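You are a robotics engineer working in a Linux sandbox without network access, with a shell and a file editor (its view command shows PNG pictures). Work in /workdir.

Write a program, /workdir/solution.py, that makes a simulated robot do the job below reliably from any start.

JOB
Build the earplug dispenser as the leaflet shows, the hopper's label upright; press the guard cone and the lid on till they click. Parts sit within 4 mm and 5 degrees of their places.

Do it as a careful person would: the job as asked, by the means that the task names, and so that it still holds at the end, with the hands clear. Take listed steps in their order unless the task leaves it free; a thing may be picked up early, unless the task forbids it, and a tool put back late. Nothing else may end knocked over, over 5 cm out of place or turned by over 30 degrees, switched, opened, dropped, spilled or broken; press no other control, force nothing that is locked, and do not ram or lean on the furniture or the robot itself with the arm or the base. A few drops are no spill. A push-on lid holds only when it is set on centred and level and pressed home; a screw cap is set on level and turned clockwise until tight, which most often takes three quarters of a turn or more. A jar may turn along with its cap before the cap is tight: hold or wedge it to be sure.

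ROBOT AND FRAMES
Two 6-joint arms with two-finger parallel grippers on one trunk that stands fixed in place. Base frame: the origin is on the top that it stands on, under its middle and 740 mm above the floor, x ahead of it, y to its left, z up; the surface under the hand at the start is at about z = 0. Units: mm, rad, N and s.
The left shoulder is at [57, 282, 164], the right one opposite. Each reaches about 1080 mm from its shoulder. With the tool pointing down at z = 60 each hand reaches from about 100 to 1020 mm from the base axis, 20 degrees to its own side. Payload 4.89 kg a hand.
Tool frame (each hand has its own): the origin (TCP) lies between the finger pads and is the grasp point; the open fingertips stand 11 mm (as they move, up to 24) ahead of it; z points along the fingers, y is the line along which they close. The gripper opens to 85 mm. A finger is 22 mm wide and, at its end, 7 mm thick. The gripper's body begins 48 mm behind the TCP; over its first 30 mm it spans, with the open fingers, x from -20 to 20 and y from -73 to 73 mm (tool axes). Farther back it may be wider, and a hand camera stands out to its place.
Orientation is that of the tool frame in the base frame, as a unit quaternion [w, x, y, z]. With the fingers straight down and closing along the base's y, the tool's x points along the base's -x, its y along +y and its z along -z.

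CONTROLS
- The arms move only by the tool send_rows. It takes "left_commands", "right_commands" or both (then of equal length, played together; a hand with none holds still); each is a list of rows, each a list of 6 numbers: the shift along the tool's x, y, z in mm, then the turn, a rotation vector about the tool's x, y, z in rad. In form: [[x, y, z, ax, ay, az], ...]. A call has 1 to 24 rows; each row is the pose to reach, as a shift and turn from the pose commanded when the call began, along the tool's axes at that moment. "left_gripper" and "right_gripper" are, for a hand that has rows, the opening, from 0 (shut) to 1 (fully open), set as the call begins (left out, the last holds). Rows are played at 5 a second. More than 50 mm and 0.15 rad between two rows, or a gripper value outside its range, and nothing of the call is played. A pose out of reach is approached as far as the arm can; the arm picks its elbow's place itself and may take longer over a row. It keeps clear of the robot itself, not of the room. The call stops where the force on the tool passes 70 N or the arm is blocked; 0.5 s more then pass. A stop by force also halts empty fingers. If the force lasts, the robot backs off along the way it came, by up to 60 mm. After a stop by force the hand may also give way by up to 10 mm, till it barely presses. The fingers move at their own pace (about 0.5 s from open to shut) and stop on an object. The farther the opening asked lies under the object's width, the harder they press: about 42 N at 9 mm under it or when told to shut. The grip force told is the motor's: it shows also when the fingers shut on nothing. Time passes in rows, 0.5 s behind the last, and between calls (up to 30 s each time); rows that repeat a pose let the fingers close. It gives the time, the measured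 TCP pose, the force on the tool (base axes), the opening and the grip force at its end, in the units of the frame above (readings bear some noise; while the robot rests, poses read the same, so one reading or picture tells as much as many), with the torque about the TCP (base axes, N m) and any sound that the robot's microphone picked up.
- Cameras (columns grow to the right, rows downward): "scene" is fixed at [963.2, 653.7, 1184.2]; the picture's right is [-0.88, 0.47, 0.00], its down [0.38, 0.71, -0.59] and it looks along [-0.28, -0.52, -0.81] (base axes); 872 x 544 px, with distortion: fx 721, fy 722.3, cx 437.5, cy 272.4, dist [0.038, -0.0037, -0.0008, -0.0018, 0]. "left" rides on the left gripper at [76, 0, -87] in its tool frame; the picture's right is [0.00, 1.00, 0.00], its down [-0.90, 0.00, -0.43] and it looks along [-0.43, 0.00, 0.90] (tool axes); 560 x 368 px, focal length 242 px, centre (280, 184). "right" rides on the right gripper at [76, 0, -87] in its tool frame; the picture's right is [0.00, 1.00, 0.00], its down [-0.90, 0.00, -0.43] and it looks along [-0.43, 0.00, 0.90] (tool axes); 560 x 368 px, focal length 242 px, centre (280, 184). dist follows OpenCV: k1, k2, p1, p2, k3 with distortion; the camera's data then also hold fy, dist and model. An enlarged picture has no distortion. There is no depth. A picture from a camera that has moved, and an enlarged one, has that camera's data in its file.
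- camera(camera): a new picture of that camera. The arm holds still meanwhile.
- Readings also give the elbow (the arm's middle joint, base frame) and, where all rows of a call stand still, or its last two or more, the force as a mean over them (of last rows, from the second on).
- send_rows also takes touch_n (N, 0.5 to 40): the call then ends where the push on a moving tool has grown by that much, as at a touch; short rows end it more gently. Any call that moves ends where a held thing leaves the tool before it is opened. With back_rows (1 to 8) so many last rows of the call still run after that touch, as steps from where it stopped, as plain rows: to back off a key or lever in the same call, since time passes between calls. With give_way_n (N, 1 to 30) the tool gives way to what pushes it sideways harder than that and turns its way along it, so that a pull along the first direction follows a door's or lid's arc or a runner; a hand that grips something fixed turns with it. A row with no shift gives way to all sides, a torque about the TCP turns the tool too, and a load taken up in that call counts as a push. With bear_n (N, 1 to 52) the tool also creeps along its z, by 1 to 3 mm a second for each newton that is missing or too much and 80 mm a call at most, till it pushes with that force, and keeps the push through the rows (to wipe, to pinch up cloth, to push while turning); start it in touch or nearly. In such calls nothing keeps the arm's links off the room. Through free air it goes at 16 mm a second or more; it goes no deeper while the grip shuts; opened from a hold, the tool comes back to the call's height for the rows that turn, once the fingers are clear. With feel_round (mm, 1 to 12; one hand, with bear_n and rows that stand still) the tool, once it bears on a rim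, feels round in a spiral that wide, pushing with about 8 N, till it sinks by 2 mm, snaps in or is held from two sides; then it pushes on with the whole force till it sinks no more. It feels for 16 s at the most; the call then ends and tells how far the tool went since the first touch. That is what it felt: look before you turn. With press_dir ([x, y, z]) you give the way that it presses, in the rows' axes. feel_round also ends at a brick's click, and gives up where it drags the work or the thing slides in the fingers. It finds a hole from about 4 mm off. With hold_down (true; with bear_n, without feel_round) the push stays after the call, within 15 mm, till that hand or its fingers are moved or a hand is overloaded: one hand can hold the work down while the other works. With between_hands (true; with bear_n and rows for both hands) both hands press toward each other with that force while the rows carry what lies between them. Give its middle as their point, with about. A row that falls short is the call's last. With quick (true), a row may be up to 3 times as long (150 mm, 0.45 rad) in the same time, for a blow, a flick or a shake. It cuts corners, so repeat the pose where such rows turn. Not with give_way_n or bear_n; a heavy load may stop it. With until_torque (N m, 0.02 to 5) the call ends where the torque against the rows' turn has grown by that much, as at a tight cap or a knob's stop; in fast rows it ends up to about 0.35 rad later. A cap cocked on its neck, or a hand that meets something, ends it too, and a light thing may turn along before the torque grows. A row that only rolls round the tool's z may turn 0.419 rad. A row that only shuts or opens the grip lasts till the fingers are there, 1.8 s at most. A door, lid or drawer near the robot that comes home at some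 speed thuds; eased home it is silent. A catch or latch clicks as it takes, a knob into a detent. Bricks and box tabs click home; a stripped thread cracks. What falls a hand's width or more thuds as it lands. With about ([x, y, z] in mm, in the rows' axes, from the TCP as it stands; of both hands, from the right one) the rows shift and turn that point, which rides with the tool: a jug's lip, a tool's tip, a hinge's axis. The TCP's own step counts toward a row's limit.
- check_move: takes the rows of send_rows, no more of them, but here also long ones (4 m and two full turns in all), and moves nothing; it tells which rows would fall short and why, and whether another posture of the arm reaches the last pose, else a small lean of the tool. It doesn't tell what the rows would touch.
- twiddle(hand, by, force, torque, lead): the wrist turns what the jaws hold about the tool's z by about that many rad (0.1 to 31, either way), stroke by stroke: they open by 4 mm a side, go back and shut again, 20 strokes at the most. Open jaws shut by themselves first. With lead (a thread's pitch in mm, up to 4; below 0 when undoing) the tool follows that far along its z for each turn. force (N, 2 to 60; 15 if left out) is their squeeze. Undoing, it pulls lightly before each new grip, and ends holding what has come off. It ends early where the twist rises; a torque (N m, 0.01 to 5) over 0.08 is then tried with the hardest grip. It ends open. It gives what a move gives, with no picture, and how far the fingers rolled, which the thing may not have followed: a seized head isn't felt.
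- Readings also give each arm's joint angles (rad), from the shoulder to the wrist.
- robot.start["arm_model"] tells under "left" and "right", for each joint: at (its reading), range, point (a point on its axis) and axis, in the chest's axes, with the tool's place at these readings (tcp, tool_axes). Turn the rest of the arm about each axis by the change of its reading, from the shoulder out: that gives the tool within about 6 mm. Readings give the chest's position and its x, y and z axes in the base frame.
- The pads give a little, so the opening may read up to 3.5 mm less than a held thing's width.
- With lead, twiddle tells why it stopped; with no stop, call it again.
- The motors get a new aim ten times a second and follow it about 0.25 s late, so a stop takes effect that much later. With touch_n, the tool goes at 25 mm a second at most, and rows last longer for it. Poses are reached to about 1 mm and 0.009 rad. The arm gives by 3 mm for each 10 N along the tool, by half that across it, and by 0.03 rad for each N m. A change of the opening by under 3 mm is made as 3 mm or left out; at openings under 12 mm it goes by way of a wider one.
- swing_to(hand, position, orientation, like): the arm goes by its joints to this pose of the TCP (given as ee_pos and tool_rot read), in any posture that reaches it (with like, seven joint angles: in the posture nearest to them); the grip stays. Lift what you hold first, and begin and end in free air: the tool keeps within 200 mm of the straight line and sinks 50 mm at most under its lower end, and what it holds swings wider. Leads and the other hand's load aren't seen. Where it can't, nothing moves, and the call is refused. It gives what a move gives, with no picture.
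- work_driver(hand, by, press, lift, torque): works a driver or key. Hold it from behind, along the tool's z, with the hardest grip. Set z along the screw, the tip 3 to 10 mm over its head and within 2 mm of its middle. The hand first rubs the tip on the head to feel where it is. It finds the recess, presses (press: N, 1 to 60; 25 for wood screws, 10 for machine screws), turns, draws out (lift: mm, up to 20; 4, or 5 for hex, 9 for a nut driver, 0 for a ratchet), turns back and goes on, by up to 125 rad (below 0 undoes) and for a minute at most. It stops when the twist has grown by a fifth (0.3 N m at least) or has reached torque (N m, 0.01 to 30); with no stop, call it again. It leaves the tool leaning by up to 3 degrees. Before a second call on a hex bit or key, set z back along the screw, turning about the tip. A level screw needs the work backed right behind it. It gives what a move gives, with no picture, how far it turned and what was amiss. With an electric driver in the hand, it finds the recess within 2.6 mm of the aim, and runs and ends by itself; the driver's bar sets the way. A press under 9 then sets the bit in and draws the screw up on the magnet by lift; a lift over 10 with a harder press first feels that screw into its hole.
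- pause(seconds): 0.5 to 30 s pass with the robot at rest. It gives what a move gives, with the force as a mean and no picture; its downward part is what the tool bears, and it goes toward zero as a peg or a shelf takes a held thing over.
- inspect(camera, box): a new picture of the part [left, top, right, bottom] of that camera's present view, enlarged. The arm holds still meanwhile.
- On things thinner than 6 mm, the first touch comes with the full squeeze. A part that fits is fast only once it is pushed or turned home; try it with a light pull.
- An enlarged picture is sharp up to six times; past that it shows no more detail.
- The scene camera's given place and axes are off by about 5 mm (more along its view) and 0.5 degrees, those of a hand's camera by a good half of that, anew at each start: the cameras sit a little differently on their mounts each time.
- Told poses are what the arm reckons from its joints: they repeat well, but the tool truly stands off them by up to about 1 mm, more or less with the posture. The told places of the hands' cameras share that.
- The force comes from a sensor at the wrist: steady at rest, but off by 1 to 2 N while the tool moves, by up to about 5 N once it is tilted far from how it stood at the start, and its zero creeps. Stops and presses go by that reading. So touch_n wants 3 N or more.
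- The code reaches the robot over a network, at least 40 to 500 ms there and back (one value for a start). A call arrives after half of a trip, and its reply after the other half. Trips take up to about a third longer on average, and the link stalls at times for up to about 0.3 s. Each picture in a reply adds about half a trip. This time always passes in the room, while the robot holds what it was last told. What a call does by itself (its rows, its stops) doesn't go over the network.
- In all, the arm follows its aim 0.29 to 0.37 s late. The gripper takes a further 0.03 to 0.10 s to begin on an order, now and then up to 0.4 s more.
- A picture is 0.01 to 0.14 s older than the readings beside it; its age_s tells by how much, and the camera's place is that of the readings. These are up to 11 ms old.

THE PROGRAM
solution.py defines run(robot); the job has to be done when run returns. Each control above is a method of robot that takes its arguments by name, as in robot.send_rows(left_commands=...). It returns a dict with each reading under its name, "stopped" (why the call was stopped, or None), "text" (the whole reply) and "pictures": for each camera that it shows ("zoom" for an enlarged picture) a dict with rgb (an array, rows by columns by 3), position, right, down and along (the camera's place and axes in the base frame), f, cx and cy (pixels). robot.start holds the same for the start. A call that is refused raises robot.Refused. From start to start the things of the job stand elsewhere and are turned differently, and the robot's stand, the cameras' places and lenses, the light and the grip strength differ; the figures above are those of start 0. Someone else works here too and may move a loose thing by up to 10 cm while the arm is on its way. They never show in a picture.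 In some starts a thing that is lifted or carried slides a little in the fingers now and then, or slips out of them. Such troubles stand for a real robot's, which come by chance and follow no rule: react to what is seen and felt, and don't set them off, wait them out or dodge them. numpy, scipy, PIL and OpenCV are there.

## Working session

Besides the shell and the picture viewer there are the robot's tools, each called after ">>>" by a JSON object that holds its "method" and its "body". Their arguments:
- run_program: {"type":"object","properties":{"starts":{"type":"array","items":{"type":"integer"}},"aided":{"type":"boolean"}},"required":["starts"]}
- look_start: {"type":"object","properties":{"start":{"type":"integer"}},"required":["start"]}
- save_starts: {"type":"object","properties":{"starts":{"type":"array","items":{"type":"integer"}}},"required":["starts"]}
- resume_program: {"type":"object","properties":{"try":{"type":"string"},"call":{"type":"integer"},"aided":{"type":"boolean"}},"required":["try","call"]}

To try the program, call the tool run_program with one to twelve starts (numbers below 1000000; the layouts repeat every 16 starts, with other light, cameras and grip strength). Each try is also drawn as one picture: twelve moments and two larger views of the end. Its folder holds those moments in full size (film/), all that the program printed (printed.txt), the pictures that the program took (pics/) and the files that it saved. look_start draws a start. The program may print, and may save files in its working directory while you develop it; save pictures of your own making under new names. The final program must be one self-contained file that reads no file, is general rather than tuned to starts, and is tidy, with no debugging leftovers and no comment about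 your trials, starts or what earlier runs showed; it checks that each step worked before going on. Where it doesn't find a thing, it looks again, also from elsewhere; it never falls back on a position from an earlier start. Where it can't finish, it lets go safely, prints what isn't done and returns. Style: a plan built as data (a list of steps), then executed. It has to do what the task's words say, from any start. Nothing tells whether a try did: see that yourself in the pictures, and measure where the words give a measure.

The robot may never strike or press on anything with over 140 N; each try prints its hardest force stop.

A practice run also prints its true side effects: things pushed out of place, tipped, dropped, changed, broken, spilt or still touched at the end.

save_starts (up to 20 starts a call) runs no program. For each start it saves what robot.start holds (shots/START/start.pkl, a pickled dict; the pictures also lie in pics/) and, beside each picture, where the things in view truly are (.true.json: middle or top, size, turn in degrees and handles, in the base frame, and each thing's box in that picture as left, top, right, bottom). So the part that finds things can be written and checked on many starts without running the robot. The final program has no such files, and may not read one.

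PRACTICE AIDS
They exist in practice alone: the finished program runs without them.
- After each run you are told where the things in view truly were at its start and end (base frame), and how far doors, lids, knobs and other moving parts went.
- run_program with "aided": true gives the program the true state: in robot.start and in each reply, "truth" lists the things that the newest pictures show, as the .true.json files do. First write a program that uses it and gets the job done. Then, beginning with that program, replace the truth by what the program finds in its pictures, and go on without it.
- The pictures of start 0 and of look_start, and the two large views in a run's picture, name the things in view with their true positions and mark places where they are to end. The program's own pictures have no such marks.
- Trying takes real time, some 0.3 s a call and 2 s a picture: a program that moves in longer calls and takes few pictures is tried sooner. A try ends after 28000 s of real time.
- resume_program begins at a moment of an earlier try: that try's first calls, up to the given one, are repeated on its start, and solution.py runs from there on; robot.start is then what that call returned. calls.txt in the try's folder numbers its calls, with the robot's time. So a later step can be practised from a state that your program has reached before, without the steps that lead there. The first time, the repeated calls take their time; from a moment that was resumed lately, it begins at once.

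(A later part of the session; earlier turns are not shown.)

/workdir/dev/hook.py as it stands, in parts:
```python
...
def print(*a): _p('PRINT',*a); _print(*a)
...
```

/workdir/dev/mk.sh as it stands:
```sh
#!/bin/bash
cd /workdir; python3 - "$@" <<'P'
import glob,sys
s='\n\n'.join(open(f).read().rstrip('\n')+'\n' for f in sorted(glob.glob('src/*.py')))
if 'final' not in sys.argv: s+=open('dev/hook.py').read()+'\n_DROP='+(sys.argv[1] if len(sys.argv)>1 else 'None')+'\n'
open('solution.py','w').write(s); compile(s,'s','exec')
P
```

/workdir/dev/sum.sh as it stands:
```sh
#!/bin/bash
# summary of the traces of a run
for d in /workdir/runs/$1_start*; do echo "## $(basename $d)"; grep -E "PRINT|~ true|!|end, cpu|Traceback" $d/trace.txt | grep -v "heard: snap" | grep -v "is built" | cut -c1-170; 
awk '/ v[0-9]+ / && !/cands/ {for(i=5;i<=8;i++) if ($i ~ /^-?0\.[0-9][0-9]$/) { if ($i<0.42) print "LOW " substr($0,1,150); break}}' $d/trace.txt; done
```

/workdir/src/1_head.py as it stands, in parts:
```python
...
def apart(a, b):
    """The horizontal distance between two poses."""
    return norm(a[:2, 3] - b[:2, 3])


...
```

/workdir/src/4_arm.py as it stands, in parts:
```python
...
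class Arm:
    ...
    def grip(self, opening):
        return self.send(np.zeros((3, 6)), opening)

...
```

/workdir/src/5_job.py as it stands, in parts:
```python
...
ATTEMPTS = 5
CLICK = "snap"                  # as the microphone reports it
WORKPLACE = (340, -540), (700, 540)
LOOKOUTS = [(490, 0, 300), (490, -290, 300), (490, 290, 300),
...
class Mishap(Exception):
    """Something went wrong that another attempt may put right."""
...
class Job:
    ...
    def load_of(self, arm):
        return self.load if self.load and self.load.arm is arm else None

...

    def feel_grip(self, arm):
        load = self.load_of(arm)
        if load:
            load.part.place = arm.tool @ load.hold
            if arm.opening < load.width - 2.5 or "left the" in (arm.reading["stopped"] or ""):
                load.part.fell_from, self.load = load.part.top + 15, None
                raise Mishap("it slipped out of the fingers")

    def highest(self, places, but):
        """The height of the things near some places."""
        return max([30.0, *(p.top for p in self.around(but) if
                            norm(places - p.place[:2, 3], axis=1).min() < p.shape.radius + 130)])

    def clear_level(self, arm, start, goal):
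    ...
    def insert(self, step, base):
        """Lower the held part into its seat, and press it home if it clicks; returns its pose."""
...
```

View /workdir/runs/018_start52/film.png

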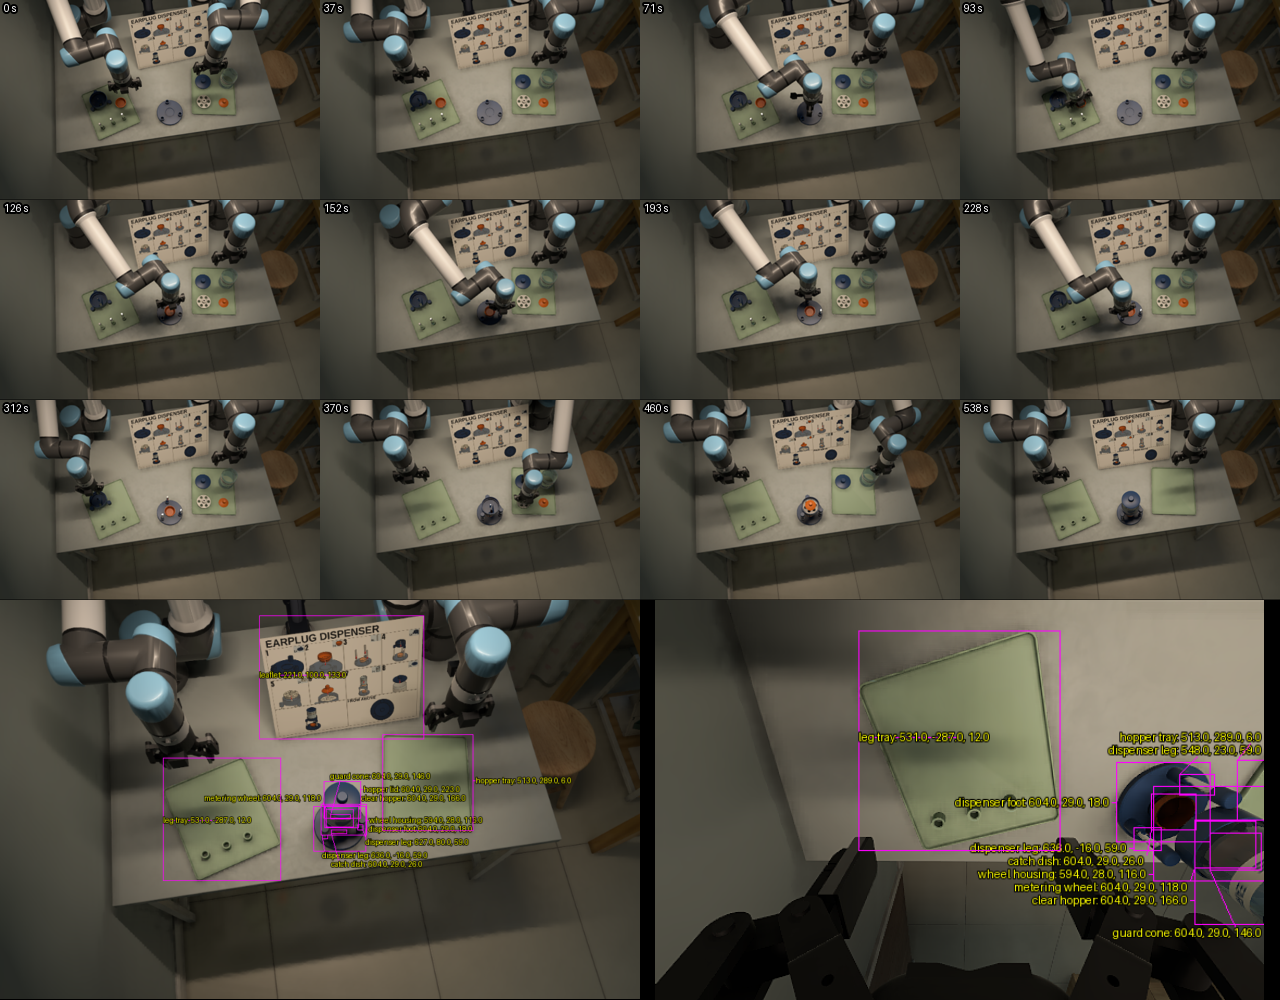

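```bash
cd /workdir && cat > dev/t5.py <<'E'
import sys; sys.path.insert(0,'/workdir/dev')
from rep import *
seen=set()
for d in sorted(glob.glob('/workdir/runs/01[23]_start*')):
    n=d.split('/')[-1]; st=int(n.split('start')[1])
    if st%16 in seen: continue
    seen.add(st%16)
    L=pickle.load(open(d+'/log.pkl','rb')); last=None; out=[]
    for i,v in enumerate(L['views']):
        t=[x for x in v['truth'] or [] if x['name']=='leaflet']
        if not t: continue
        c=np.array(t[0]['centre'][:2]); 
        if last is None: first=c; out.append('%s y%d'%(c.astype(int).tolist(),t[0]['yaw']))
        elif norm(c-last)>2: out.append('v%d@%s:+%.0f'%(i,v['tool'][:3,3].round().astype(int).tolist(),norm(c-last)))
        if last is None or norm(c-last)>2: last=c
    print(st%16,' '.join(out))
s=pickle.load(open('/workdir/shots/0/start.pkl','rb'))
for side in ('left','right'):
    m=s['arm_model'][side]; print(side,{k:v for k,v in m.items() if k!='joints'} if isinstance(m,dict) else '')
    for j in (m['joints'] if isinstance(m,dict) and 'joints' in m else []): print('   ',j)
E
python3 dev/t5.py; grep -l leant runs/01[2-8]*/trace.txt
```

```text
9 [215, -15] y98
10 [224, -101] y83 v26@[592, -94, 152]:+6
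11 [210, 22] y91
12 [230, -71] y82
13 [199, -21] y79 v19@[510, -41, 153]:+3 v26@[481, -132, 152]:+7 v33@[577, -112, 153]:+6
14 [237, -30] y97
15 [204, -33] y84 v19@[582, 22, 152]:+3
0 [189, -82] y87 v16@[565, -324, 158]:+8 v17@[562, -325, 85]:+2 v33@[534, -69, 152]:+10
5 [219, 49] y91
1 [216, -62] y80 v9@[539, -317, 135]:+5 v10@[539, -318, 34]:+4 v19@[592, -45, 152]:+14 v26@[609, -142, 152]:+8
2 [222, -94] y90
3 [195, -71] y80 v1@[490, -300, 300]:+6 v9@[524, -306, 135]:+8 v10@[520, -306, 33]:+4 v19@[533, -38, 152]:+11 v26@[486, -123, 152]:+9
4 [206, 94] y95 v51@[589, 333, 140]:+4 v52@[590, 330, 42]:+6 v58@[472, 413, 164]:+2 v59@[472, 412, 93]:+3
6 [191, 37] y99 v45@[576, 286, 43]:+11 v54@[468, 71, 218]:+14
7 [213, -100] y80 v17@[594, -379, 85]:+20
8 [214, 47] y97
left {'at': [0.02025, 0.28571, 0.0, 1.48894, 1.77448, 1.57062, 0.02025], 'range': [[-2.96706, 2.96706], [-1.65806, 1.95477], [0.0, 0.0], [0.03491, 2.86234], [-1.15192, 4.76475], [-2.96706, 2.96706], [-3.05433, 3.05433]], 'point': [[60.0, 420.0, 0.0], [57.2, 282.0, 0.0], [57.2, 282.0, 0.0], [179.6, 410.6, 407.8], [563.4, 402.8, 328.5], [560.8, 275.8, 328.5], [660.8, 273.8, 228.5]], 'axis': [[0.0, 0.0, -1.0], [0.0203, 0.9998, 0.0], [0.0, 0.0, 0.0], [0.0203, 0.9998, 0.0], [-0.0203, -0.9998, 0.0], [0.9998, -0.0203, -0.0002], [0.0002, 0.0002, 1.0]], 'slides': [False, False, False, False, False, False, False], 'tcp': [660.8, 273.8, 86.4], 'tool_axes': [[-1.0, 0.0, 0.0002], [0.0, 1.0, -0.0002], [-0.0002, -0.0002, -1.0]]}
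right {'at': [0.17122, 0.00995, 0.0, 1.69751, 1.7085, 1.57027, 0.17157], 'range': [[-2.96706, 2.96706], [-1.65806, 1.95477], [0.0, 0.0], [0.03491, 2.86234], [-1.15192, 4.76475], [-2.96706, 2.96706], [-3.05433, 3.05433]], 'point': [[60.0, -420.0, 0.0], [36.5, -284.0, 0.0], [36.5, -284.0, 0.0], [63.0, -412.4, 425.0], [445.6, -346.2, 371.6], [424.0, -221.1, 371.6], [522.6, -204.0, 271.7]], 'axis': [[0.0, 0.0, 1.0], [-0.1704, 0.9854, 0.0], [0.0, 0.0, 0.0], [-0.1704, 0.9854, 0.0], [0.1704, -0.9854, 0.0], [-0.9854, -0.1704, -0.001], [0.0009, 0.0007, -1.0]], 'slides': [False, False, False, False, False, False, False], 'tcp': [522.7, -203.9, 129.6], 'tool_axes': [[-1.0, 0.0004, -0.0009], [0.0004, 1.0, 0.0007], [0.0009, 0.0007, -1.0]]}
runs/012_start31/trace.txt
runs/014_start46/trace.txt
runs/014_start48/trace.txt
runs/015_start47/trace.txt
runs/016_start47/trace.txt
runs/017_start47/trace.txt
runs/018_start63/trace.txt
```

```bash
cd /workdir && python3 - <<'E'
def sub(p,a,b):
    s=open(p).read(); assert s.count(a)==1,(p,a,s.count(a)); open(p,'w').write(s.replace(a,b))
J='src/5_job.py'
sub(J,'''    def feel_grip(self, arm):
        load = self.load_of(arm)
        if load:
            load.part.place = arm.tool @ load.hold
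            if arm.opening < load.width - 2.5 or "left the" in (arm.reading["stopped"] or ""):
                load.part.fell_from, self.load = load.part.top + 15, None
                raise Mishap("it slipped out of the fingers")
''','''    def feel_grip(self, arm):
        """Follow the held part with the hand, and notice if it is gone."""
        load = self.load_of(arm)
        if load:
            part = load.part
            part.place = arm.tool @ load.hold
            if arm.opening < load.width - 2.5 or SLIP in (arm.reading["stopped"] or ""):
                part.fell_from, self.load = part.top + 15, None
                if apart(part.place, load.source) < 15:
                    part.place = load.source
                arm.grip(load.width + 10)
                raise Mishap("it slipped out of the fingers")
''')
sub(J,'''CLICK = "snap"                  # as the microphone reports it
''','''CLICK, SLIP = "snap", "left the"    # in the robot's words
''')
E
dev/mk.sh
```

```text
(no output)
```

>>> {"method": "run_program", "body": {"starts": [64,65,66,67,68,69,70,71,72,73,74,75]}}

```text
start 64: the program ran to its end; ended at 478 s after 221 calls; force stops 0; side effects: none; picture: runs/019_start64/film.png
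truly, at the start (base frame, mm): dispenser foot middle [502.0, -23.0, 18.0], turned -25.0 degrees; dispenser leg middle [567.0, -385.0, 49.0], turned 95.0 degrees; dispenser leg middle [562.0, -325.0, 49.0], turned 95.0 degrees; dispenser leg middle [556.0, -266.0, 49.0], turned 95.0 degrees; catch dish middle [470.0, -257.0, 16.0], turned 95.0 degrees; wheel housing middle [409.0, -365.0, 32.0], turned 95.0 degrees; metering wheel middle [545.0, 206.0, 18.0], turned 87.0 degrees; clear hopper middle [441.0, 334.0, 52.0], turned -44.0 degrees; guard cone middle [551.0, 315.0, 18.0], turned 87.0 degrees; hopper lid middle [426.0, 211.0, 21.0], turned 87.0 degrees; hopper tray middle [478.0, 264.0, 6.0], turned 87.0 degrees; leg tray middle [476.0, -318.0, 12.0], turned 95.0 degrees; leaflet middle [189.0, -82.0, 133.0], turned 87.0 degrees
truly, at the end (base frame, mm): dispenser foot middle [502.0, -23.0, 18.0], turned -25.0 degrees; dispenser leg middle [534.0, -69.0, 59.0], turned 100.0 degrees; dispenser leg middle [527.0, 27.0, 59.0], turned 130.0 degrees; dispenser leg middle [447.0, -28.0, 59.0], turned 100.0 degrees; catch dish middle [503.0, -23.0, 26.0], turned 90.0 degrees; wheel housing middle [492.0, -24.0, 116.0], turned 95.0 degrees; metering wheel middle [503.0, -23.0, 118.0], turned 94.0 degrees; clear hopper middle [503.0, -23.0, 166.0], turned -39.0 degrees; guard cone middle [502.0, -23.0, 146.0], turned 92.0 degrees; hopper lid middle [502.0, -23.0, 223.0], turned 92.0 degrees; leg tray middle [476.0, -318.0, 12.0], turned 95.0 degrees; hopper tray middle [478.0, 264.0, 6.0], turned 87.0 degrees; leaflet middle [208.0, -90.0, 133.0], turned 92.0 degrees
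The dispenser is built.

start 65: the program ran to its end; ended at 552 s after 231 calls; force stops 0; side effects: none; picture: runs/019_start65/film.png
truly, at the start (base frame, mm): dispenser foot middle [628.0, -88.0, 18.0], turned 41.0 degrees; dispenser leg middle [597.0, -468.0, 49.0], turned 79.0 degrees; dispenser leg middle [608.0, -409.0, 49.0], turned 79.0 degrees; dispenser leg middle [619.0, -350.0, 49.0], turned 79.0 degrees; catch dish middle [539.0, -317.0, 16.0], turned 79.0 degrees; wheel housing middle [451.0, -404.0, 32.0], turned 79.0 degrees; metering wheel middle [621.0, 146.0, 18.0], turned 90.0 degrees; clear hopper middle [487.0, 254.0, 52.0], turned 90.0 degrees; guard cone middle [586.0, 256.0, 18.0], turned 63.0 degrees; hopper lid middle [501.0, 146.0, 21.0], turned 90.0 degrees; leg tray middle [527.0, -378.0, 12.0], turned 79.0 degrees; hopper tray middle [552.0, 202.0, 6.0], turned 90.0 degrees; leaflet middle [216.0, -62.0, 133.0], turned 80.0 degrees
truly, at the end (base frame, mm): dispenser foot middle [628.0, -88.0, 18.0], turned 41.0 degrees; dispenser leg middle [592.0, -45.0, 59.0], turned 59.0 degrees; dispenser leg middle [683.0, -77.0, 59.0], turned 79.0 degrees; dispenser leg middle [609.0, -140.0, 59.0], turned 58.0 degrees; catch dish middle [629.0, -87.0, 26.0], turned 89.0 degrees; wheel housing middle [622.0, -80.0, 116.0], turned 40.0 degrees; metering wheel middle [629.0, -88.0, 118.0], turned 101.0 degrees; clear hopper middle [629.0, -88.0, 166.0], turned 90.0 degrees; guard cone middle [628.0, -88.0, 146.0], turned 83.0 degrees; hopper lid middle [629.0, -88.0, 223.0], turned 91.0 degrees; leg tray middle [527.0, -378.0, 12.0], turned 79.0 degrees; hopper tray middle [552.0, 202.0, 6.0], turned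 90.0 degrees; leaflet middle [244.0, -76.0, 133.0], turned 88.0 degrees
The dispenser is built.

start 66: the program ran to its end; ended at 499 s after 222 calls; force stops 0; side effects: none; picture: runs/019_start66/film.png
truly, at the start (base frame, mm): dispenser foot middle [573.0, -3.0, 18.0], turned 70.0 degrees; dispenser leg middle [599.0, -386.0, 49.0], turned 97.0 degrees; dispenser leg middle [592.0, -326.0, 49.0], turned 97.0 degrees; dispenser leg middle [584.0, -267.0, 49.0], turned 97.0 degrees; catch dish middle [497.0, -261.0, 16.0], turned 97.0 degrees; wheel housing middle [441.0, -371.0, 32.0], turned 97.0 degrees; metering wheel middle [585.0, 188.0, 18.0], turned 80.0 degrees; clear hopper middle [499.0, 334.0, 52.0], turned 18.0 degrees; guard cone middle [604.0, 296.0, 18.0], turned 80.0 degrees; hopper lid middle [467.0, 208.0, 21.0], turned 80.0 degrees; hopper tray middle [526.0, 255.0, 6.0], turned 80.0 degrees; leg tray middle [505.0, -323.0, 12.0], turned 97.0 degrees; leaflet middle [222.0, -94.0, 133.0], turned 90.0 degrees
truly, at the end (base frame, mm): dispenser foot middle [573.0, -3.0, 18.0], turned 70.0 degrees; dispenser leg middle [582.0, -58.0, 59.0], turned 97.0 degrees; dispenser leg middle [616.0, 32.0, 59.0], turned 127.0 degrees; dispenser leg middle [520.0, 16.0, 59.0], turned 97.0 degrees; catch dish middle [573.0, -3.0, 26.0], turned 67.0 degrees; wheel housing middle [563.0, 0.0, 116.0], turned 70.0 degrees; metering wheel middle [573.0, -3.0, 118.0], turned 70.0 degrees; clear hopper middle [573.0, -3.0, 166.0], turned 22.0 degrees; guard cone middle [573.0, -3.0, 146.0], turned 77.0 degrees; hopper lid middle [573.0, -3.0, 223.0], turned 80.0 degrees; leg tray middle [505.0, -323.0, 12.0], turned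 97.0 degrees; hopper tray middle [526.0, 255.0, 6.0], turned 80.0 degrees; leaflet middle [222.0, -94.0, 133.0], turned 90.0 degrees
The dispenser is built.

start 67: the program ran to its end; ended at 571 s after 239 calls; force stops 0; side effects: none; picture: runs/019_start67/film.png
truly, at the start (base frame, mm): dispenser foot middle [534.0, -94.0, 18.0], turned -120.0 degrees; dispenser leg middle [613.0, -438.0, 49.0], turned 93.0 degrees; dispenser leg middle [609.0, -378.0, 49.0], turned 93.0 degrees; dispenser leg middle [606.0, -318.0, 49.0], turned 93.0 degrees; catch dish middle [521.0, -305.0, 16.0], turned 93.0 degrees; wheel housing middle [456.0, -411.0, 32.0], turned 93.0 degrees; metering wheel middle [576.0, 110.0, 18.0], turned 69.0 degrees; clear hopper middle [489.0, 259.0, 52.0], turned 69.0 degrees; guard cone middle [592.0, 209.0, 18.0], turned -106.0 degrees; hopper lid middle [464.0, 153.0, 21.0], turned 69.0 degrees; leg tray middle [524.0, -367.0, 12.0], turned 93.0 degrees; leaflet middle [195.0, -71.0, 133.0], turned 80.0 degrees; hopper tray middle [531.0, 187.0, 6.0], turned 69.0 degrees
truly, at the end (base frame, mm): dispenser foot middle [534.0, -94.0, 18.0], turned -120.0 degrees; dispenser leg middle [485.0, -122.0, 59.0], turned 124.0 degrees; dispenser leg middle [582.0, -121.0, 59.0], turned 94.0 degrees; dispenser leg middle [533.0, -38.0, 59.0], turned 123.0 degrees; catch dish middle [534.0, -94.0, 26.0], turned 113.0 degrees; wheel housing middle [524.0, -99.0, 116.0], turned 120.0 degrees; metering wheel middle [533.0, -94.0, 118.0], turned 57.0 degrees; clear hopper middle [533.0, -93.0, 166.0], turned 69.0 degrees; guard cone middle [533.0, -94.0, 146.0], turned -104.0 degrees; hopper lid middle [533.0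, -93.0, 223.0], turned 69.0 degrees; leg tray middle [524.0, -367.0, 12.0], turned 93.0 degrees; hopper tray middle [531.0, 187.0, 6.0], turned 69.0 degrees; leaflet middle [230.0, -87.0, 133.0], turned 90.0 degrees
The metering wheel: it slipped out of the fingers.
The dispenser is built.

start 68: the program ran to its end; ended at 500 s after 223 calls; force stops 0; side effects: none; picture: runs/019_start68/film.png
truly, at the start (base frame, mm): dispenser foot middle [604.0, 29.0, 18.0], turned -144.0 degrees; dispenser leg middle [634.0, -335.0, 49.0], turned 106.0 degrees; dispenser leg middle [617.0, -277.0, 49.0], turned 106.0 degrees; dispenser leg middle [600.0, -220.0, 49.0], turned 106.0 degrees; catch dish middle [514.0, -227.0, 16.0], turned 106.0 degrees; wheel housing middle [475.0, -345.0, 32.0], turned 106.0 degrees; metering wheel middle [572.0, 222.0, 18.0], turned 80.0 degrees; clear hopper middle [474.0, 371.0, 52.0], turned 53.0 degrees; guard cone middle [591.0, 330.0, 18.0], turned 80.0 degrees; hopper lid middle [454.0, 242.0, 21.0], turned 80.0 degrees; hopper tray middle [513.0, 289.0, 6.0], turned 80.0 degrees; leg tray middle [531.0, -287.0, 12.0], turned 106.0 degrees; leaflet middle [206.0, 94.0, 133.0], turned 95.0 degrees
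truly, at the end (base frame, mm): dispenser foot middle [604.0, 31.0, 18.0], turned -144.0 degrees; dispenser leg middle [636.0, -15.0, 59.0], turned 101.0 degrees; dispenser leg middle [627.0, 82.0, 59.0], turned 122.0 degrees; dispenser leg middle [548.0, 25.0, 59.0], turned 99.0 degrees; catch dish middle [603.0, 31.0, 26.0], turned 90.0 degrees; wheel housing middle [593.0, 30.0, 116.0], turned 96.0 degrees; metering wheel middle [604.0, 31.0, 118.0], turned 95.0 degrees; clear hopper middle [604.0, 31.0, 166.0], turned 49.0 degrees; guard cone middle [604.0, 31.0, 146.0], turned 76.0 degrees; hopper lid middle [604.0, 31.0, 223.0], turned 76.0 degrees; hopper tray middle [513.0, 289.0, 6.0], turned 80.0 degrees; leg tray middle [531.0, -287.0, 12.0], turned 106.0 degrees; leaflet middle [221.0, 99.0, 133.0], turned 91.0 degrees
The dispenser is built.

start 69: the program ran to its end; ended at 479 s after 221 calls; force stops 0; side effects: none; picture: runs/019_start69/film.png
truly, at the start (base frame, mm): dispenser foot middle [505.0, -35.0, 18.0], turned -3.0 degrees; dispenser leg middle [604.0, -367.0, 49.0], turned 84.0 degrees; dispenser leg middle [610.0, -307.0, 49.0], turned 84.0 degrees; dispenser leg middle [616.0, -247.0, 49.0], turned 84.0 degrees; catch dish middle [533.0, -222.0, 16.0], turned 84.0 degrees; wheel housing middle [453.0, -317.0, 32.0], turned 84.0 degrees; metering wheel middle [575.0, 170.0, 18.0], turned 72.0 degrees; clear hopper middle [500.0, 331.0, 52.0], turned 158.0 degrees; guard cone middle [590.0, 282.0, 18.0], turned -102.0 degrees; hopper lid middle [461.0, 207.0, 21.0], turned 72.0 degrees; hopper tray middle [526.0, 244.0, 6.0], turned 72.0 degrees; leg tray middle [527.0, -284.0, 12.0], turned 84.0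 degrees; leaflet middle [219.0, 49.0, 133.0], turned 91.0 degrees
truly, at the end (base frame, mm): dispenser foot middle [505.0, -35.0, 18.0], turned -3.0 degrees; dispenser leg middle [455.0, -60.0, 59.0], turned 81.0 degrees; dispenser leg middle [508.0, 21.0, 59.0], turned 49.0 degrees; dispenser leg middle [552.0, -66.0, 59.0], turned 81.0 degrees; catch dish middle [505.0, -35.0, 26.0], turned 110.0 degrees; wheel housing middle [496.0, -40.0, 116.0], turned 117.0 degrees; metering wheel middle [505.0, -35.0, 118.0], turned 57.0 degrees; clear hopper middle [505.0, -35.0, 166.0], turned 155.0 degrees; guard cone middle [505.0, -35.0, 146.0], turned -105.0 degrees; hopper lid middle [505.0, -35.0, 223.0], turned 69.0 degrees; leg tray middle [527.0, -284.0, 12.0], turned 84.0 degrees; hopper tray middle [526.0, 244.0, 6.0], turned 72.0 degrees; leaflet middle [219.0, 49.0, 133.0], turned 91.0 degrees
The dispenser is built.

start 70: the program ran to its end; ended at 561 s after 221 calls; force stops 0; side effects: none; picture: runs/019_start70/film.png
truly, at the start (base frame, mm): dispenser foot middle [471.0, 70.0, 18.0], turned 80.0 degrees; dispenser leg middle [578.0, -292.0, 49.0], turned 84.0 degrees; dispenser leg middle [584.0, -233.0, 49.0], turned 84.0 degrees; dispenser leg middle [590.0, -173.0, 49.0], turned 84.0 degrees; catch dish middle [507.0, -148.0, 16.0], turned 84.0 degrees; wheel housing middle [427.0, -243.0, 32.0], turned 84.0 degrees; metering wheel middle [577.0, 286.0, 18.0], turned 98.0 degrees; clear hopper middle [429.0, 374.0, 52.0], turned 98.0 degrees; guard cone middle [520.0, 385.0, 18.0], turned -71.0 degrees; hopper lid middle [458.0, 269.0, 21.0], turned 98.0 degrees; hopper tray middle [500.0, 331.0, 6.0],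 turned 98.0 degrees; leg tray middle [501.0, -210.0, 12.0], turned 84.0 degrees; leaflet middle [189.0, 37.0, 133.0], turned 99.0 degrees
truly, at the end (base frame, mm): dispenser foot middle [471.0, 70.0, 18.0], turned 80.0 degrees; dispenser leg middle [490.0, 17.0, 59.0], turned 84.0 degrees; dispenser leg middle [416.0, 80.0, 59.0], turned 53.0 degrees; dispenser leg middle [507.0, 113.0, 59.0], turned 53.0 degrees; catch dish middle [471.0, 70.0, 26.0], turned 74.0 degrees; wheel housing middle [461.0, 72.0, 116.0], turned 80.0 degrees; metering wheel middle [472.0, 70.0, 118.0], turned 80.0 degrees; clear hopper middle [472.0, 70.0, 166.0], turned 97.0 degrees; guard cone middle [471.0, 70.0, 146.0], turned -52.0 degrees; hopper lid middle [472.0, 70.0, 223.0], turned 100.0 degrees; hopper tray middle [500.0, 331.0, 6.0], turned 98.0 degrees; leg tray middle [501.0, -210.0, 12.0], turned 84.0 degrees; leaflet middle [217.0, 39.0, 133.0], turned 92.0 degrees
The dispenser is built.

start 71: the program ran to its end; ended at 463 s after 224 calls; force stops 0; side effects: none; picture: runs/019_start71/film.png
truly, at the start (base frame, mm): dispenser foot middle [523.0, -30.0, 18.0], turned 12.0 degrees; dispenser leg middle [594.0, -377.0, 49.0], turned 79.0 degrees; dispenser leg middle [605.0, -318.0, 49.0], turned 79.0 degrees; dispenser leg middle [617.0, -259.0, 49.0], turned 79.0 degrees; catch dish middle [536.0, -226.0, 16.0], turned 79.0 degrees; wheel housing middle [448.0, -313.0, 32.0], turned 79.0 degrees; metering wheel middle [588.0, 175.0, 18.0], turned 79.0 degrees; clear hopper middle [475.0, 305.0, 52.0], turned 79.0 degrees; guard cone middle [580.0, 284.0, 18.0], turned -14.0 degrees; hopper lid middle [470.0, 196.0, 21.0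], turned 79.0 degrees; hopper tray middle [529.0, 242.0, 6.0], turned 79.0 degrees; leg tray middle [525.0, -287.0, 12.0], turned 79.0 degrees
truly, at the end (base frame, mm): dispenser foot middle [523.0, -29.0, 18.0], turned 12.0 degrees; dispenser leg middle [576.0, -47.0, 59.0], turned 81.0 degrees; dispenser leg middle [511.0, 25.0, 59.0], turned 51.0 degrees; dispenser leg middle [481.0, -67.0, 59.0], turned 81.0 degrees; catch dish middle [523.0, -29.0, 26.0], turned 61.0 degrees; wheel housing middle [515.0, -36.0, 116.0], turned 132.0 degrees; metering wheel middle [523.0, -30.0, 118.0], turned 72.0 degrees; clear hopper middle [523.0, -29.0, 166.0], turned 82.0 degrees; guard cone middle [523.0, -29.0, 146.0], turned -12.0 degrees; hopper lid middle [523.0, -29.0, 223.0], turned 81.0 degrees; leg tray middle [525.0, -287.0, 12.0], turned 79.0 degrees; hopper tray middle [529.0, 242.0, 6.0], turned 79.0 degrees; leaflet middle [230.0, -109.0, 133.0], turned 85.0 degrees
The dispenser is built.

start 72: the program ran to its end; ended at 629 s after 248 calls; force stops 0; side effects: none; picture: runs/019_start72/film.png
truly, at the start (base frame, mm): dispenser foot middle [545.0, 8.0, 18.0], turned 162.0 degrees; dispenser leg middle [596.0, -345.0, 49.0], turned 76.0 degrees; dispenser leg middle [611.0, -286.0, 49.0], turned 76.0 degrees; dispenser leg middle [625.0, -228.0, 49.0], turned 76.0 degrees; catch dish middle [547.0, -191.0, 16.0], turned 76.0 degrees; wheel housing middle [454.0, -273.0, 32.0], turned 76.0 degrees; metering wheel middle [615.0, 186.0, 18.0], turned 84.0 degrees; clear hopper middle [492.0, 306.0, 52.0], turned 84.0 degrees; guard cone middle [598.0, 299.0, 18.0], turned -95.0 degrees; hopper lid middle [496.0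, 197.0, 21.0], turned 84.0 degrees; leg tray middle [532.0, -251.0, 12.0], turned 76.0 degrees; hopper tray middle [551.0, 248.0, 6.0], turned 84.0 degrees; leaflet middle [214.0, 47.0, 133.0], turned 97.0 degrees
truly, at the end (base frame, mm): dispenser foot middle [545.0, 8.0, 18.0], turned 162.0 degrees; dispenser leg middle [528.0, -45.0, 59.0], turned 58.0 degrees; dispenser leg middle [600.0, 19.0, 59.0], turned 79.0 degrees; dispenser leg middle [508.0, 50.0, 59.0], turned 56.0 degrees; catch dish middle [546.0, 8.0, 26.0], turned 87.0 degrees; wheel housing middle [538.0, 16.0, 116.0], turned 42.0 degrees; metering wheel middle [545.0, 8.0, 118.0], turned 102.0 degrees; clear hopper middle [545.0, 8.0, 166.0], turned 86.0 degrees; guard cone middle [545.0, 8.0, 146.0], turned -113.0 degrees; hopper lid middle [545.0, 8.0, 223.0], turned 86.0 degrees; leg tray middle [532.0, -251.0, 12.0], turned 76.0 degrees; hopper tray middle [551.0, 248.0, 6.0], turned 84.0 degrees; leaflet middle [215.0, 47.0, 133.0], turned 97.0 degrees
The catch dish: it slipped out of the fingers.
The dispenser is built.

start 73: the program ran to its end; ended at 501 s after 222 calls; force stops 0; side effects: none; picture: runs/019_start73/film.png
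truly, at the start (base frame, mm): dispenser foot middle [608.0, -22.0, 18.0], turned -166.0 degrees; dispenser leg middle [634.0, -381.0, 49.0], turned 94.0 degrees; dispenser leg middle [630.0, -321.0, 49.0], turned 94.0 degrees; dispenser leg middle [626.0, -262.0, 49.0], turned 94.0 degrees; catch dish middle [540.0, -251.0, 16.0], turned 94.0 degrees; wheel housing middle [477.0, -357.0, 32.0], turned 94.0 degrees; metering wheel middle [584.0, 175.0, 18.0], turned 83.0 degrees; clear hopper middle [462.0, 298.0, 52.0], turned 83.0 degrees; guard cone middle [568.0, 302.0, 18.0], turned 119.0 degrees; hopper lid middle [464.0, 189.0, 21.0], turned 83.0 degrees; hopper tray middle [521.0, 238.0, 6.0], turned 83.0 degrees; leg tray middle [545.0, -312.0, 12.0], turned 94.0 degrees
truly, at the end (base frame, mm): dispenser foot middle [608.0, -22.0, 18.0], turned -166.0 degrees; dispenser leg middle [554.0, -7.0, 59.0], turned 128.0 degrees; dispenser leg middle [621.0, -77.0, 59.0], turned 98.0 degrees; dispenser leg middle [648.0, 16.0, 59.0], turned 128.0 degrees; catch dish middle [608.0, -23.0, 26.0], turned 67.0 degrees; wheel housing middle [598.0, -20.0, 116.0], turned 74.0 degrees; metering wheel middle [607.0, -23.0, 118.0], turned 74.0 degrees; clear hopper middle [607.0, -23.0, 166.0], turned 87.0 degrees; guard cone middle [608.0, -22.0, 146.0], turned 103.0 degrees; hopper lid middle [607.0, -23.0, 223.0], turned 87.0 degrees; leg tray middle [545.0, -312.0, 12.0], turned 94.0 degrees; hopper tray middle [521.0, 238.0, 6.0], turned 83.0 degrees; leaflet middle [215.0, -15.0, 133.0], turned 98.0 degrees
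The dispenser is built.

start 74: the program ran to its end; ended at 555 s after 230 calls; force stops 0; side effects: none; picture: runs/019_start74/film.png
truly, at the start (base frame, mm): dispenser foot middle [595.0, -38.0, 18.0], turned 177.0 degrees; dispenser leg middle [605.0, -375.0, 49.0], turned 94.0 degrees; dispenser leg middle [602.0, -315.0, 49.0], turned 94.0 degrees; dispenser leg middle [598.0, -255.0, 49.0], turned 94.0 degrees; catch dish middle [512.0, -243.0, 16.0], turned 94.0 degrees; wheel housing middle [448.0, -349.0, 32.0], turned 94.0 degrees; metering wheel middle [597.0, 158.0, 18.0], turned 79.0 degrees; clear hopper middle [516.0, 306.0, 52.0], turned -141.0 degrees; guard cone middle [618.0, 266.0, 18.0], turned 79.0 degrees; hopper lid middle [479.0, 180.0, 21.0], turned 79.0 degrees; hopper tray middle [539.0, 225.0, 6.0], turned 79.0 degrees; leg tray middle [516.0, -305.0, 12.0], turned 94.0 degrees; leaflet middle [224.0, -101.0, 133.0], turned 83.0 degrees
truly, at the end (base frame, mm): dispenser foot middle [595.0, -38.0, 18.0], turned 177.0 degrees; dispenser leg middle [548.0, -7.0, 59.0], turned 125.0 degrees; dispenser leg middle [644.0, -12.0, 59.0], turned 102.0 degrees; dispenser leg middle [592.0, -93.0, 59.0], turned 124.0 degrees; catch dish middle [595.0, -38.0, 26.0], turned 104.0 degrees; wheel housing middle [586.0, -32.0, 116.0], turned 57.0 degrees; metering wheel middle [595.0, -38.0, 118.0], turned 57.0 degrees; clear hopper middle [594.0, -38.0, 166.0], turned -145.0 degrees; guard cone middle [595.0, -37.0, 146.0], turned 75.0 degrees; hopper lid middle [594.0, -38.0, 223.0], turned 76.0 degrees; leg tray middle [516.0, -305.0, 12.0], turned 94.0 degrees; hopper tray middle [539.0, 225.0, 6.0],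 turned 79.0 degrees; leaflet middle [230.0, -104.0, 133.0], turned 85.0 degrees
The dispenser is built.

start 75: the program ran to its end; ended at 509 s after 223 calls; force stops 0; side effects: none; picture: runs/019_start75/film.png
truly, at the start (base frame, mm): dispenser foot middle [526.0, -32.0, 18.0], turned 141.0 degrees; dispenser leg middle [588.0, -391.0, 49.0], turned 79.0 degrees; dispenser leg middle [600.0, -332.0, 49.0], turned 79.0 degrees; dispenser leg middle [611.0, -273.0, 49.0], turned 79.0 degrees; catch dish middle [531.0, -240.0, 16.0], turned 79.0 degrees; wheel housing middle [442.0, -326.0, 32.0], turned 79.0 degrees; metering wheel middle [598.0, 216.0, 18.0], turned 90.0 degrees; clear hopper middle [463.0, 323.0, 52.0], turned 90.0 degrees; guard cone middle [598.0, 326.0, 18.0], turned 90.0 degrees; hopper lid middle [478.0, 215.0, 21.0], turned 90.0 degrees; hopper tray middle [528.0, 271.0, 6.0], turned 90.0 degrees; leg tray middle [519.0, -301.0, 12.0], turned 79.0 degrees; leaflet middle [210.0, 22.0, 133.0], turned 91.0 degrees
truly, at the end (base frame, mm): dispenser foot middle [526.0, -32.0, 18.0], turned 141.0 degrees; dispenser leg middle [506.0, 21.0, 59.0], turned 59.0 degrees; dispenser leg middle [582.0, -41.0, 59.0], turned 80.0 degrees; dispenser leg middle [491.0, -75.0, 59.0], turned 59.0 degrees; catch dish middle [527.0, -31.0, 26.0], turned 69.0 degrees; wheel housing middle [523.0, -22.0, 116.0], turned 21.0 degrees; metering wheel middle [526.0, -32.0, 118.0], turned 81.0 degrees; clear hopper middle [526.0, -31.0, 166.0], turned 91.0 degrees; guard cone middle [526.0, -31.0, 146.0], turned 91.0 degrees; hopper lid middle [526.0, -31.0, 223.0], turned 90.0 degrees; leg tray middle [519.0, -301.0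, 12.0], turned 79.0 degrees; hopper tray middle [528.0, 271.0, 6.0], turned 90.0 degrees; leaflet middle [210.0, 22.0, 133.0], turned 91.0 degrees
The dispenser is built.
```

```bash
cd /workdir && sed -n '/== metering/,/== guard/p' runs/019_start67/trace.txt | cut -c1-170; echo; sed -n '/== catch dish/,/== leg/p' runs/019_start72/trace.txt | cut -c1-170; dev/sum.sh 019 | grep -v "end, cpu" | grep -v "LOW.* leg 0.[34]" | head -40; grep -h "held" runs/01[89]*/trace.txt | awk '{ if (match($0,/change \[[^]]*\]/)) { s=substr($0,RSTART+8,RLENGTH-9); split(s,a,", "); if (a[1]^2+a[3]^2>4) print substr($0,1,150) } }'
```

```text
  330 #136 == metering wheel
  338 #139    v46 metering wheel 0.87 [575.4, 109.1, 3.9] t[0.0, 0.0] y8.3 moved 6.8    TRUE 
  346 #142    v47 metering wheel 0.81 [575.4, 109.1, 4.0] t[0.1, -0.0] y8.3 moved 0.1    TRUE 
  351 #145    v48 held metering wheel 0.79 [575.5, 109.5, 34.2] t[0.1, -0.0] y8.3 change [-0.0, -0.0, 0.0] [-0.0, 0.1, 0.0]    TRUE 
  356 #146       ! send_rows heard: thud
  356 #146       ! send_rows stopped in row 6 (left hand): the held thing left the tool; the commanded pose is now the measured one
  357 #147 PRINT The metering wheel: it slipped out of the fingers.
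  361 #150    v49 metering wheel 0.56 [572.4, 100.1, 4.1] t[0.2, 0.0] y6.9 moved 9.5    TRUE 
  376 #154    v50 metering wheel 0.47 [572.8, 100.0, 4.1] t[0.2, 0.0] y6.2 moved 0.4    TRUE 
  383 #157    v51 held metering wheel 0.48 [572.9, 100.2, 34.0] t[0.1, -0.1] y5.7 change [-0.1, -0.0, 0.1] [-0.1, 0.2, 0.4]    TRUE 
  390 #160    v52 held metering wheel 0.51 [532.8, -95.0, 178.7] t[-0.2, -0.0] y0.1 change [-0.0, -0.0, 0.1] [-0.1, -0.1, 0.5]    TRUE 
  390 #161    v53 wheel housing 0.68 [532.8, -94.6, 88.0] t[0.1, -0.0] y0.4 moved 0.2    TRUE 
  395 #163    v54 held metering wheel 0.52 [532.9, -94.8, 149.6] t[-0.1, 0.0] y-1.3 change [0.0, 0.1, -0.1] [0.1, 0.1, 1.5]    TRUE 
  406 #165    is_home True [0.9, -0.5, -0.5] t[-0.1, 0.0] y-0.3
  413 #170    v55 metering wheel 0.82 [532.9, -94.7, 104.2] t[0.1, 0.1] y-3.3 moved 0.3    TRUE 
  413 #170 == guard cone

   87 #22 == catch dish
   94 #24    v9 catch dish 0.81 [546.2, -191.5, 4.0] t[0.1, 0.1] y0.0 moved 3.6    TRUE 
  102 #27    v10 catch dish 0.70 [546.2, -191.1, 4.0] t[0.1, 0.1] y0.0 moved 0.4    TRUE 
  108 #31    v11 held catch dish 0.70 [546.7, -190.4, 34.6] t[-0.0, -1.3] y0.2 change [-0.2, 0.2, -0.7] [-1.3, -0.0, -0.2]    TRUE 
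  120 #34       ! send_rows stopped in row 16 (right hand): the held thing left the tool; the commanded pose is now the measured one
  122 #35 PRINT The catch dish: it slipped out of the fingers.
  133 #40    v12 catch dish 0.36 [553.5, 3.4, 7.8] t[0.6, -0.9] y12.2 moved 11.5    TRUE 
  145 #43    v13 catch dish 0.24 [551.4, 6.3, 8.2] t[-0.8, 0.6] y12.2 moved 3.6    TRUE 
  156 #47    v14 cands catch dish [(0.37, [555, 4, 4], 0), (0.21, [449, -126, 4], 0)]
  156 #47    v14 cands catch dish [(0.46, [548, 1, 17], 7), (0.24, [434, 97, 38], 35)]
  175 #51    v15 catch dish 0.50 [548.2, 1.0, 16.8] t[-3.1, 7.1] y0.2 moved 0.4    TRUE 
  187 #54    v16 catch dish 0.52 [548.1, 1.2, 17.0] t[-3.0, 7.0] y0.2 moved 0.3    TRUE 
  196 #57    v17 held catch dish 0.64 [547.1, -0.0, 46.8] t[-1.6, 8.0] y0.1 change [0.1, -0.4, -0.2] [0.7, 1.6, -0.1]    TRUE 
  202 #60    v18 held catch dish 0.68 [545.2, 8.2, 51.9] t[-0.0, 0.0] y2.1 change [0.0, -0.0, 0.0] [-0.1, -0.1, 0.1]    TRUE 
  202 #61    v19 foot 0.56 [545.1, 7.9, 0.1] t[0.0, 0.0] y42.2 moved 0.1    TRUE 
  207 #63    v20 held catch dish 0.64 [545.2, 7.9, 23.6] t[-0.1, -0.0] y2.1 change [0.0, -0.0, -0.0] [-0.0, -0.0, 0.0]    TRUE 
  213 #64    is_home True [0.3, 0.4, 0.1] t[-0.1, -0.0] y-0.1
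  220 #69    v21 catch dish 0.74 [545.5, 8.4, 14.2] t[0.0, 0.1] y2.2 moved 0.6    TRUE 
  220 #69 == leg
## 019_start64
## 019_start65
## 019_start66
## 019_start67
  356 #146       ! send_rows heard: thud
  356 #146       ! send_rows stopped in row 6 (left hand): the held thing left the tool; the commanded pose is now the measured one
  357 #147 PRINT The metering wheel: it slipped out of the fingers.
LOW   277 #114    v37 wheel housing 0.09 [475.8, -418.0, 3.6] t[-0.6, -1.0] y-26.8 moved 10.7    TRUE 
## 019_start68
## 019_start69
## 019_start70
## 019_start71
## 019_start72
  120 #34       ! send_rows stopped in row 16 (right hand): the held thing left the tool; the commanded pose is now the measured one
  122 #35 PRINT The catch dish: it slipped out of the fingers.
LOW   133 #40    v12 catch dish 0.36 [553.5, 3.4, 7.8] t[0.6, -0.9] y12.2 moved 11.5    TRUE 
LOW   145 #43    v13 catch dish 0.24 [551.4, 6.3, 8.2] t[-0.8, 0.6] y12.2 moved 3.6    TRUE 
## 019_start73
## 019_start74
LOW   391 #159    v52 guard cone 0.05 [616.4, 263.4, 4.2] t[-0.3, -0.4] y-0.0 moved 2.8    TRUE 
## 019_start75
  460 #208    v65 held hopper 0.61 [473.5, 371.3, 32.2] t[0.1, 0.5] y0.1 change [-0.0, 1.2, 2.1] [0.5, 0.1, -0.1]    TRUE 
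  265 #123    v40 held wheel housing 0.61 [522.7, -28.6, 132.7] t[-0.0, 0.0] y10.1 change [-0.1, 0.0, 7.2] [0.1, -0.1, 1.6]    TRUE 
  442 #209    v67 held lid 0.67 [469.4, 197.4, 27.1] t[0.3, -0.2] y0.1 change [-0.2, 0.4, 7.0] [-0.1, 0.3, -0.1]    TRUE 
  308 #123    v40 held wheel housing 0.60 [527.0, -31.2, 116.0] t[0.5, -0.5] y-100.6 change [0.2, -0.0, 22.6] [0.1, 1.0, 1.0]    TRUE 
  344 #138    v45 held wheel housing 0.50 [513.6, -43.9, 124.2] t[0.1, 0.0] y-28.8 change [0.2, 0.0, 14.7] [0.1, 0.4, 1.9]    TRUE 
  378 #166    v54 held guard cone 0.47 [572.3, -3.5, 171.6] t[0.2, -0.3] y0.1 change [0.2, -0.1, 5.1] [-0.3, 0.0, 0.0]    TRUE 
  426 #189    v61 held hopper 0.48 [572.6, -3.8, 156.7] t[-0.1, -0.0] y-0.1 change [0.0, 0.2, 10.2] [-0.0, -0.0, 0.4]    TRUE 
  493 #206    v66 held hopper 0.56 [533.5, -93.9, 163.4] t[-0.2, 0.1] y0.2 change [0.0, 0.2, 4.1] [0.1, 0.1, 0.0]    TRUE 
  149 #56    v19 held leg 0.70 [508.4, 21.1, 66.3] t[0.2, -0.3] y-33.8 change [0.3, -0.0, 5.5] [-0.2, 0.2, 0.0]    TRUE 
  154 #52    v18 held leg 0.69 [605.0, -375.0, 26.7] t[-0.6, -0.0] y-0.1 change [0.7, 0.1, 6.9] [-0.3, -0.5, 0.1]    TRUE 
  474 #197    v64 held hopper 0.55 [595.3, -36.3, 160.8] t[-0.2, -0.3] y-2.5 change [-0.0, 0.1, 6.0] [0.1, -0.1, -0.2]    TRUE 
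  433 #190    v61 held hopper 0.52 [526.8, -30.9, 161.2] t[-0.3, -0.0] y0.3 change [-0.0, 0.0, 6.1] [-0.0, -0.3, 0.2]    TRUE 
```

```bash
cd /workdir && python3 dev/rep.py 19:67 49 50 52 55
```

```text
(no output)
```

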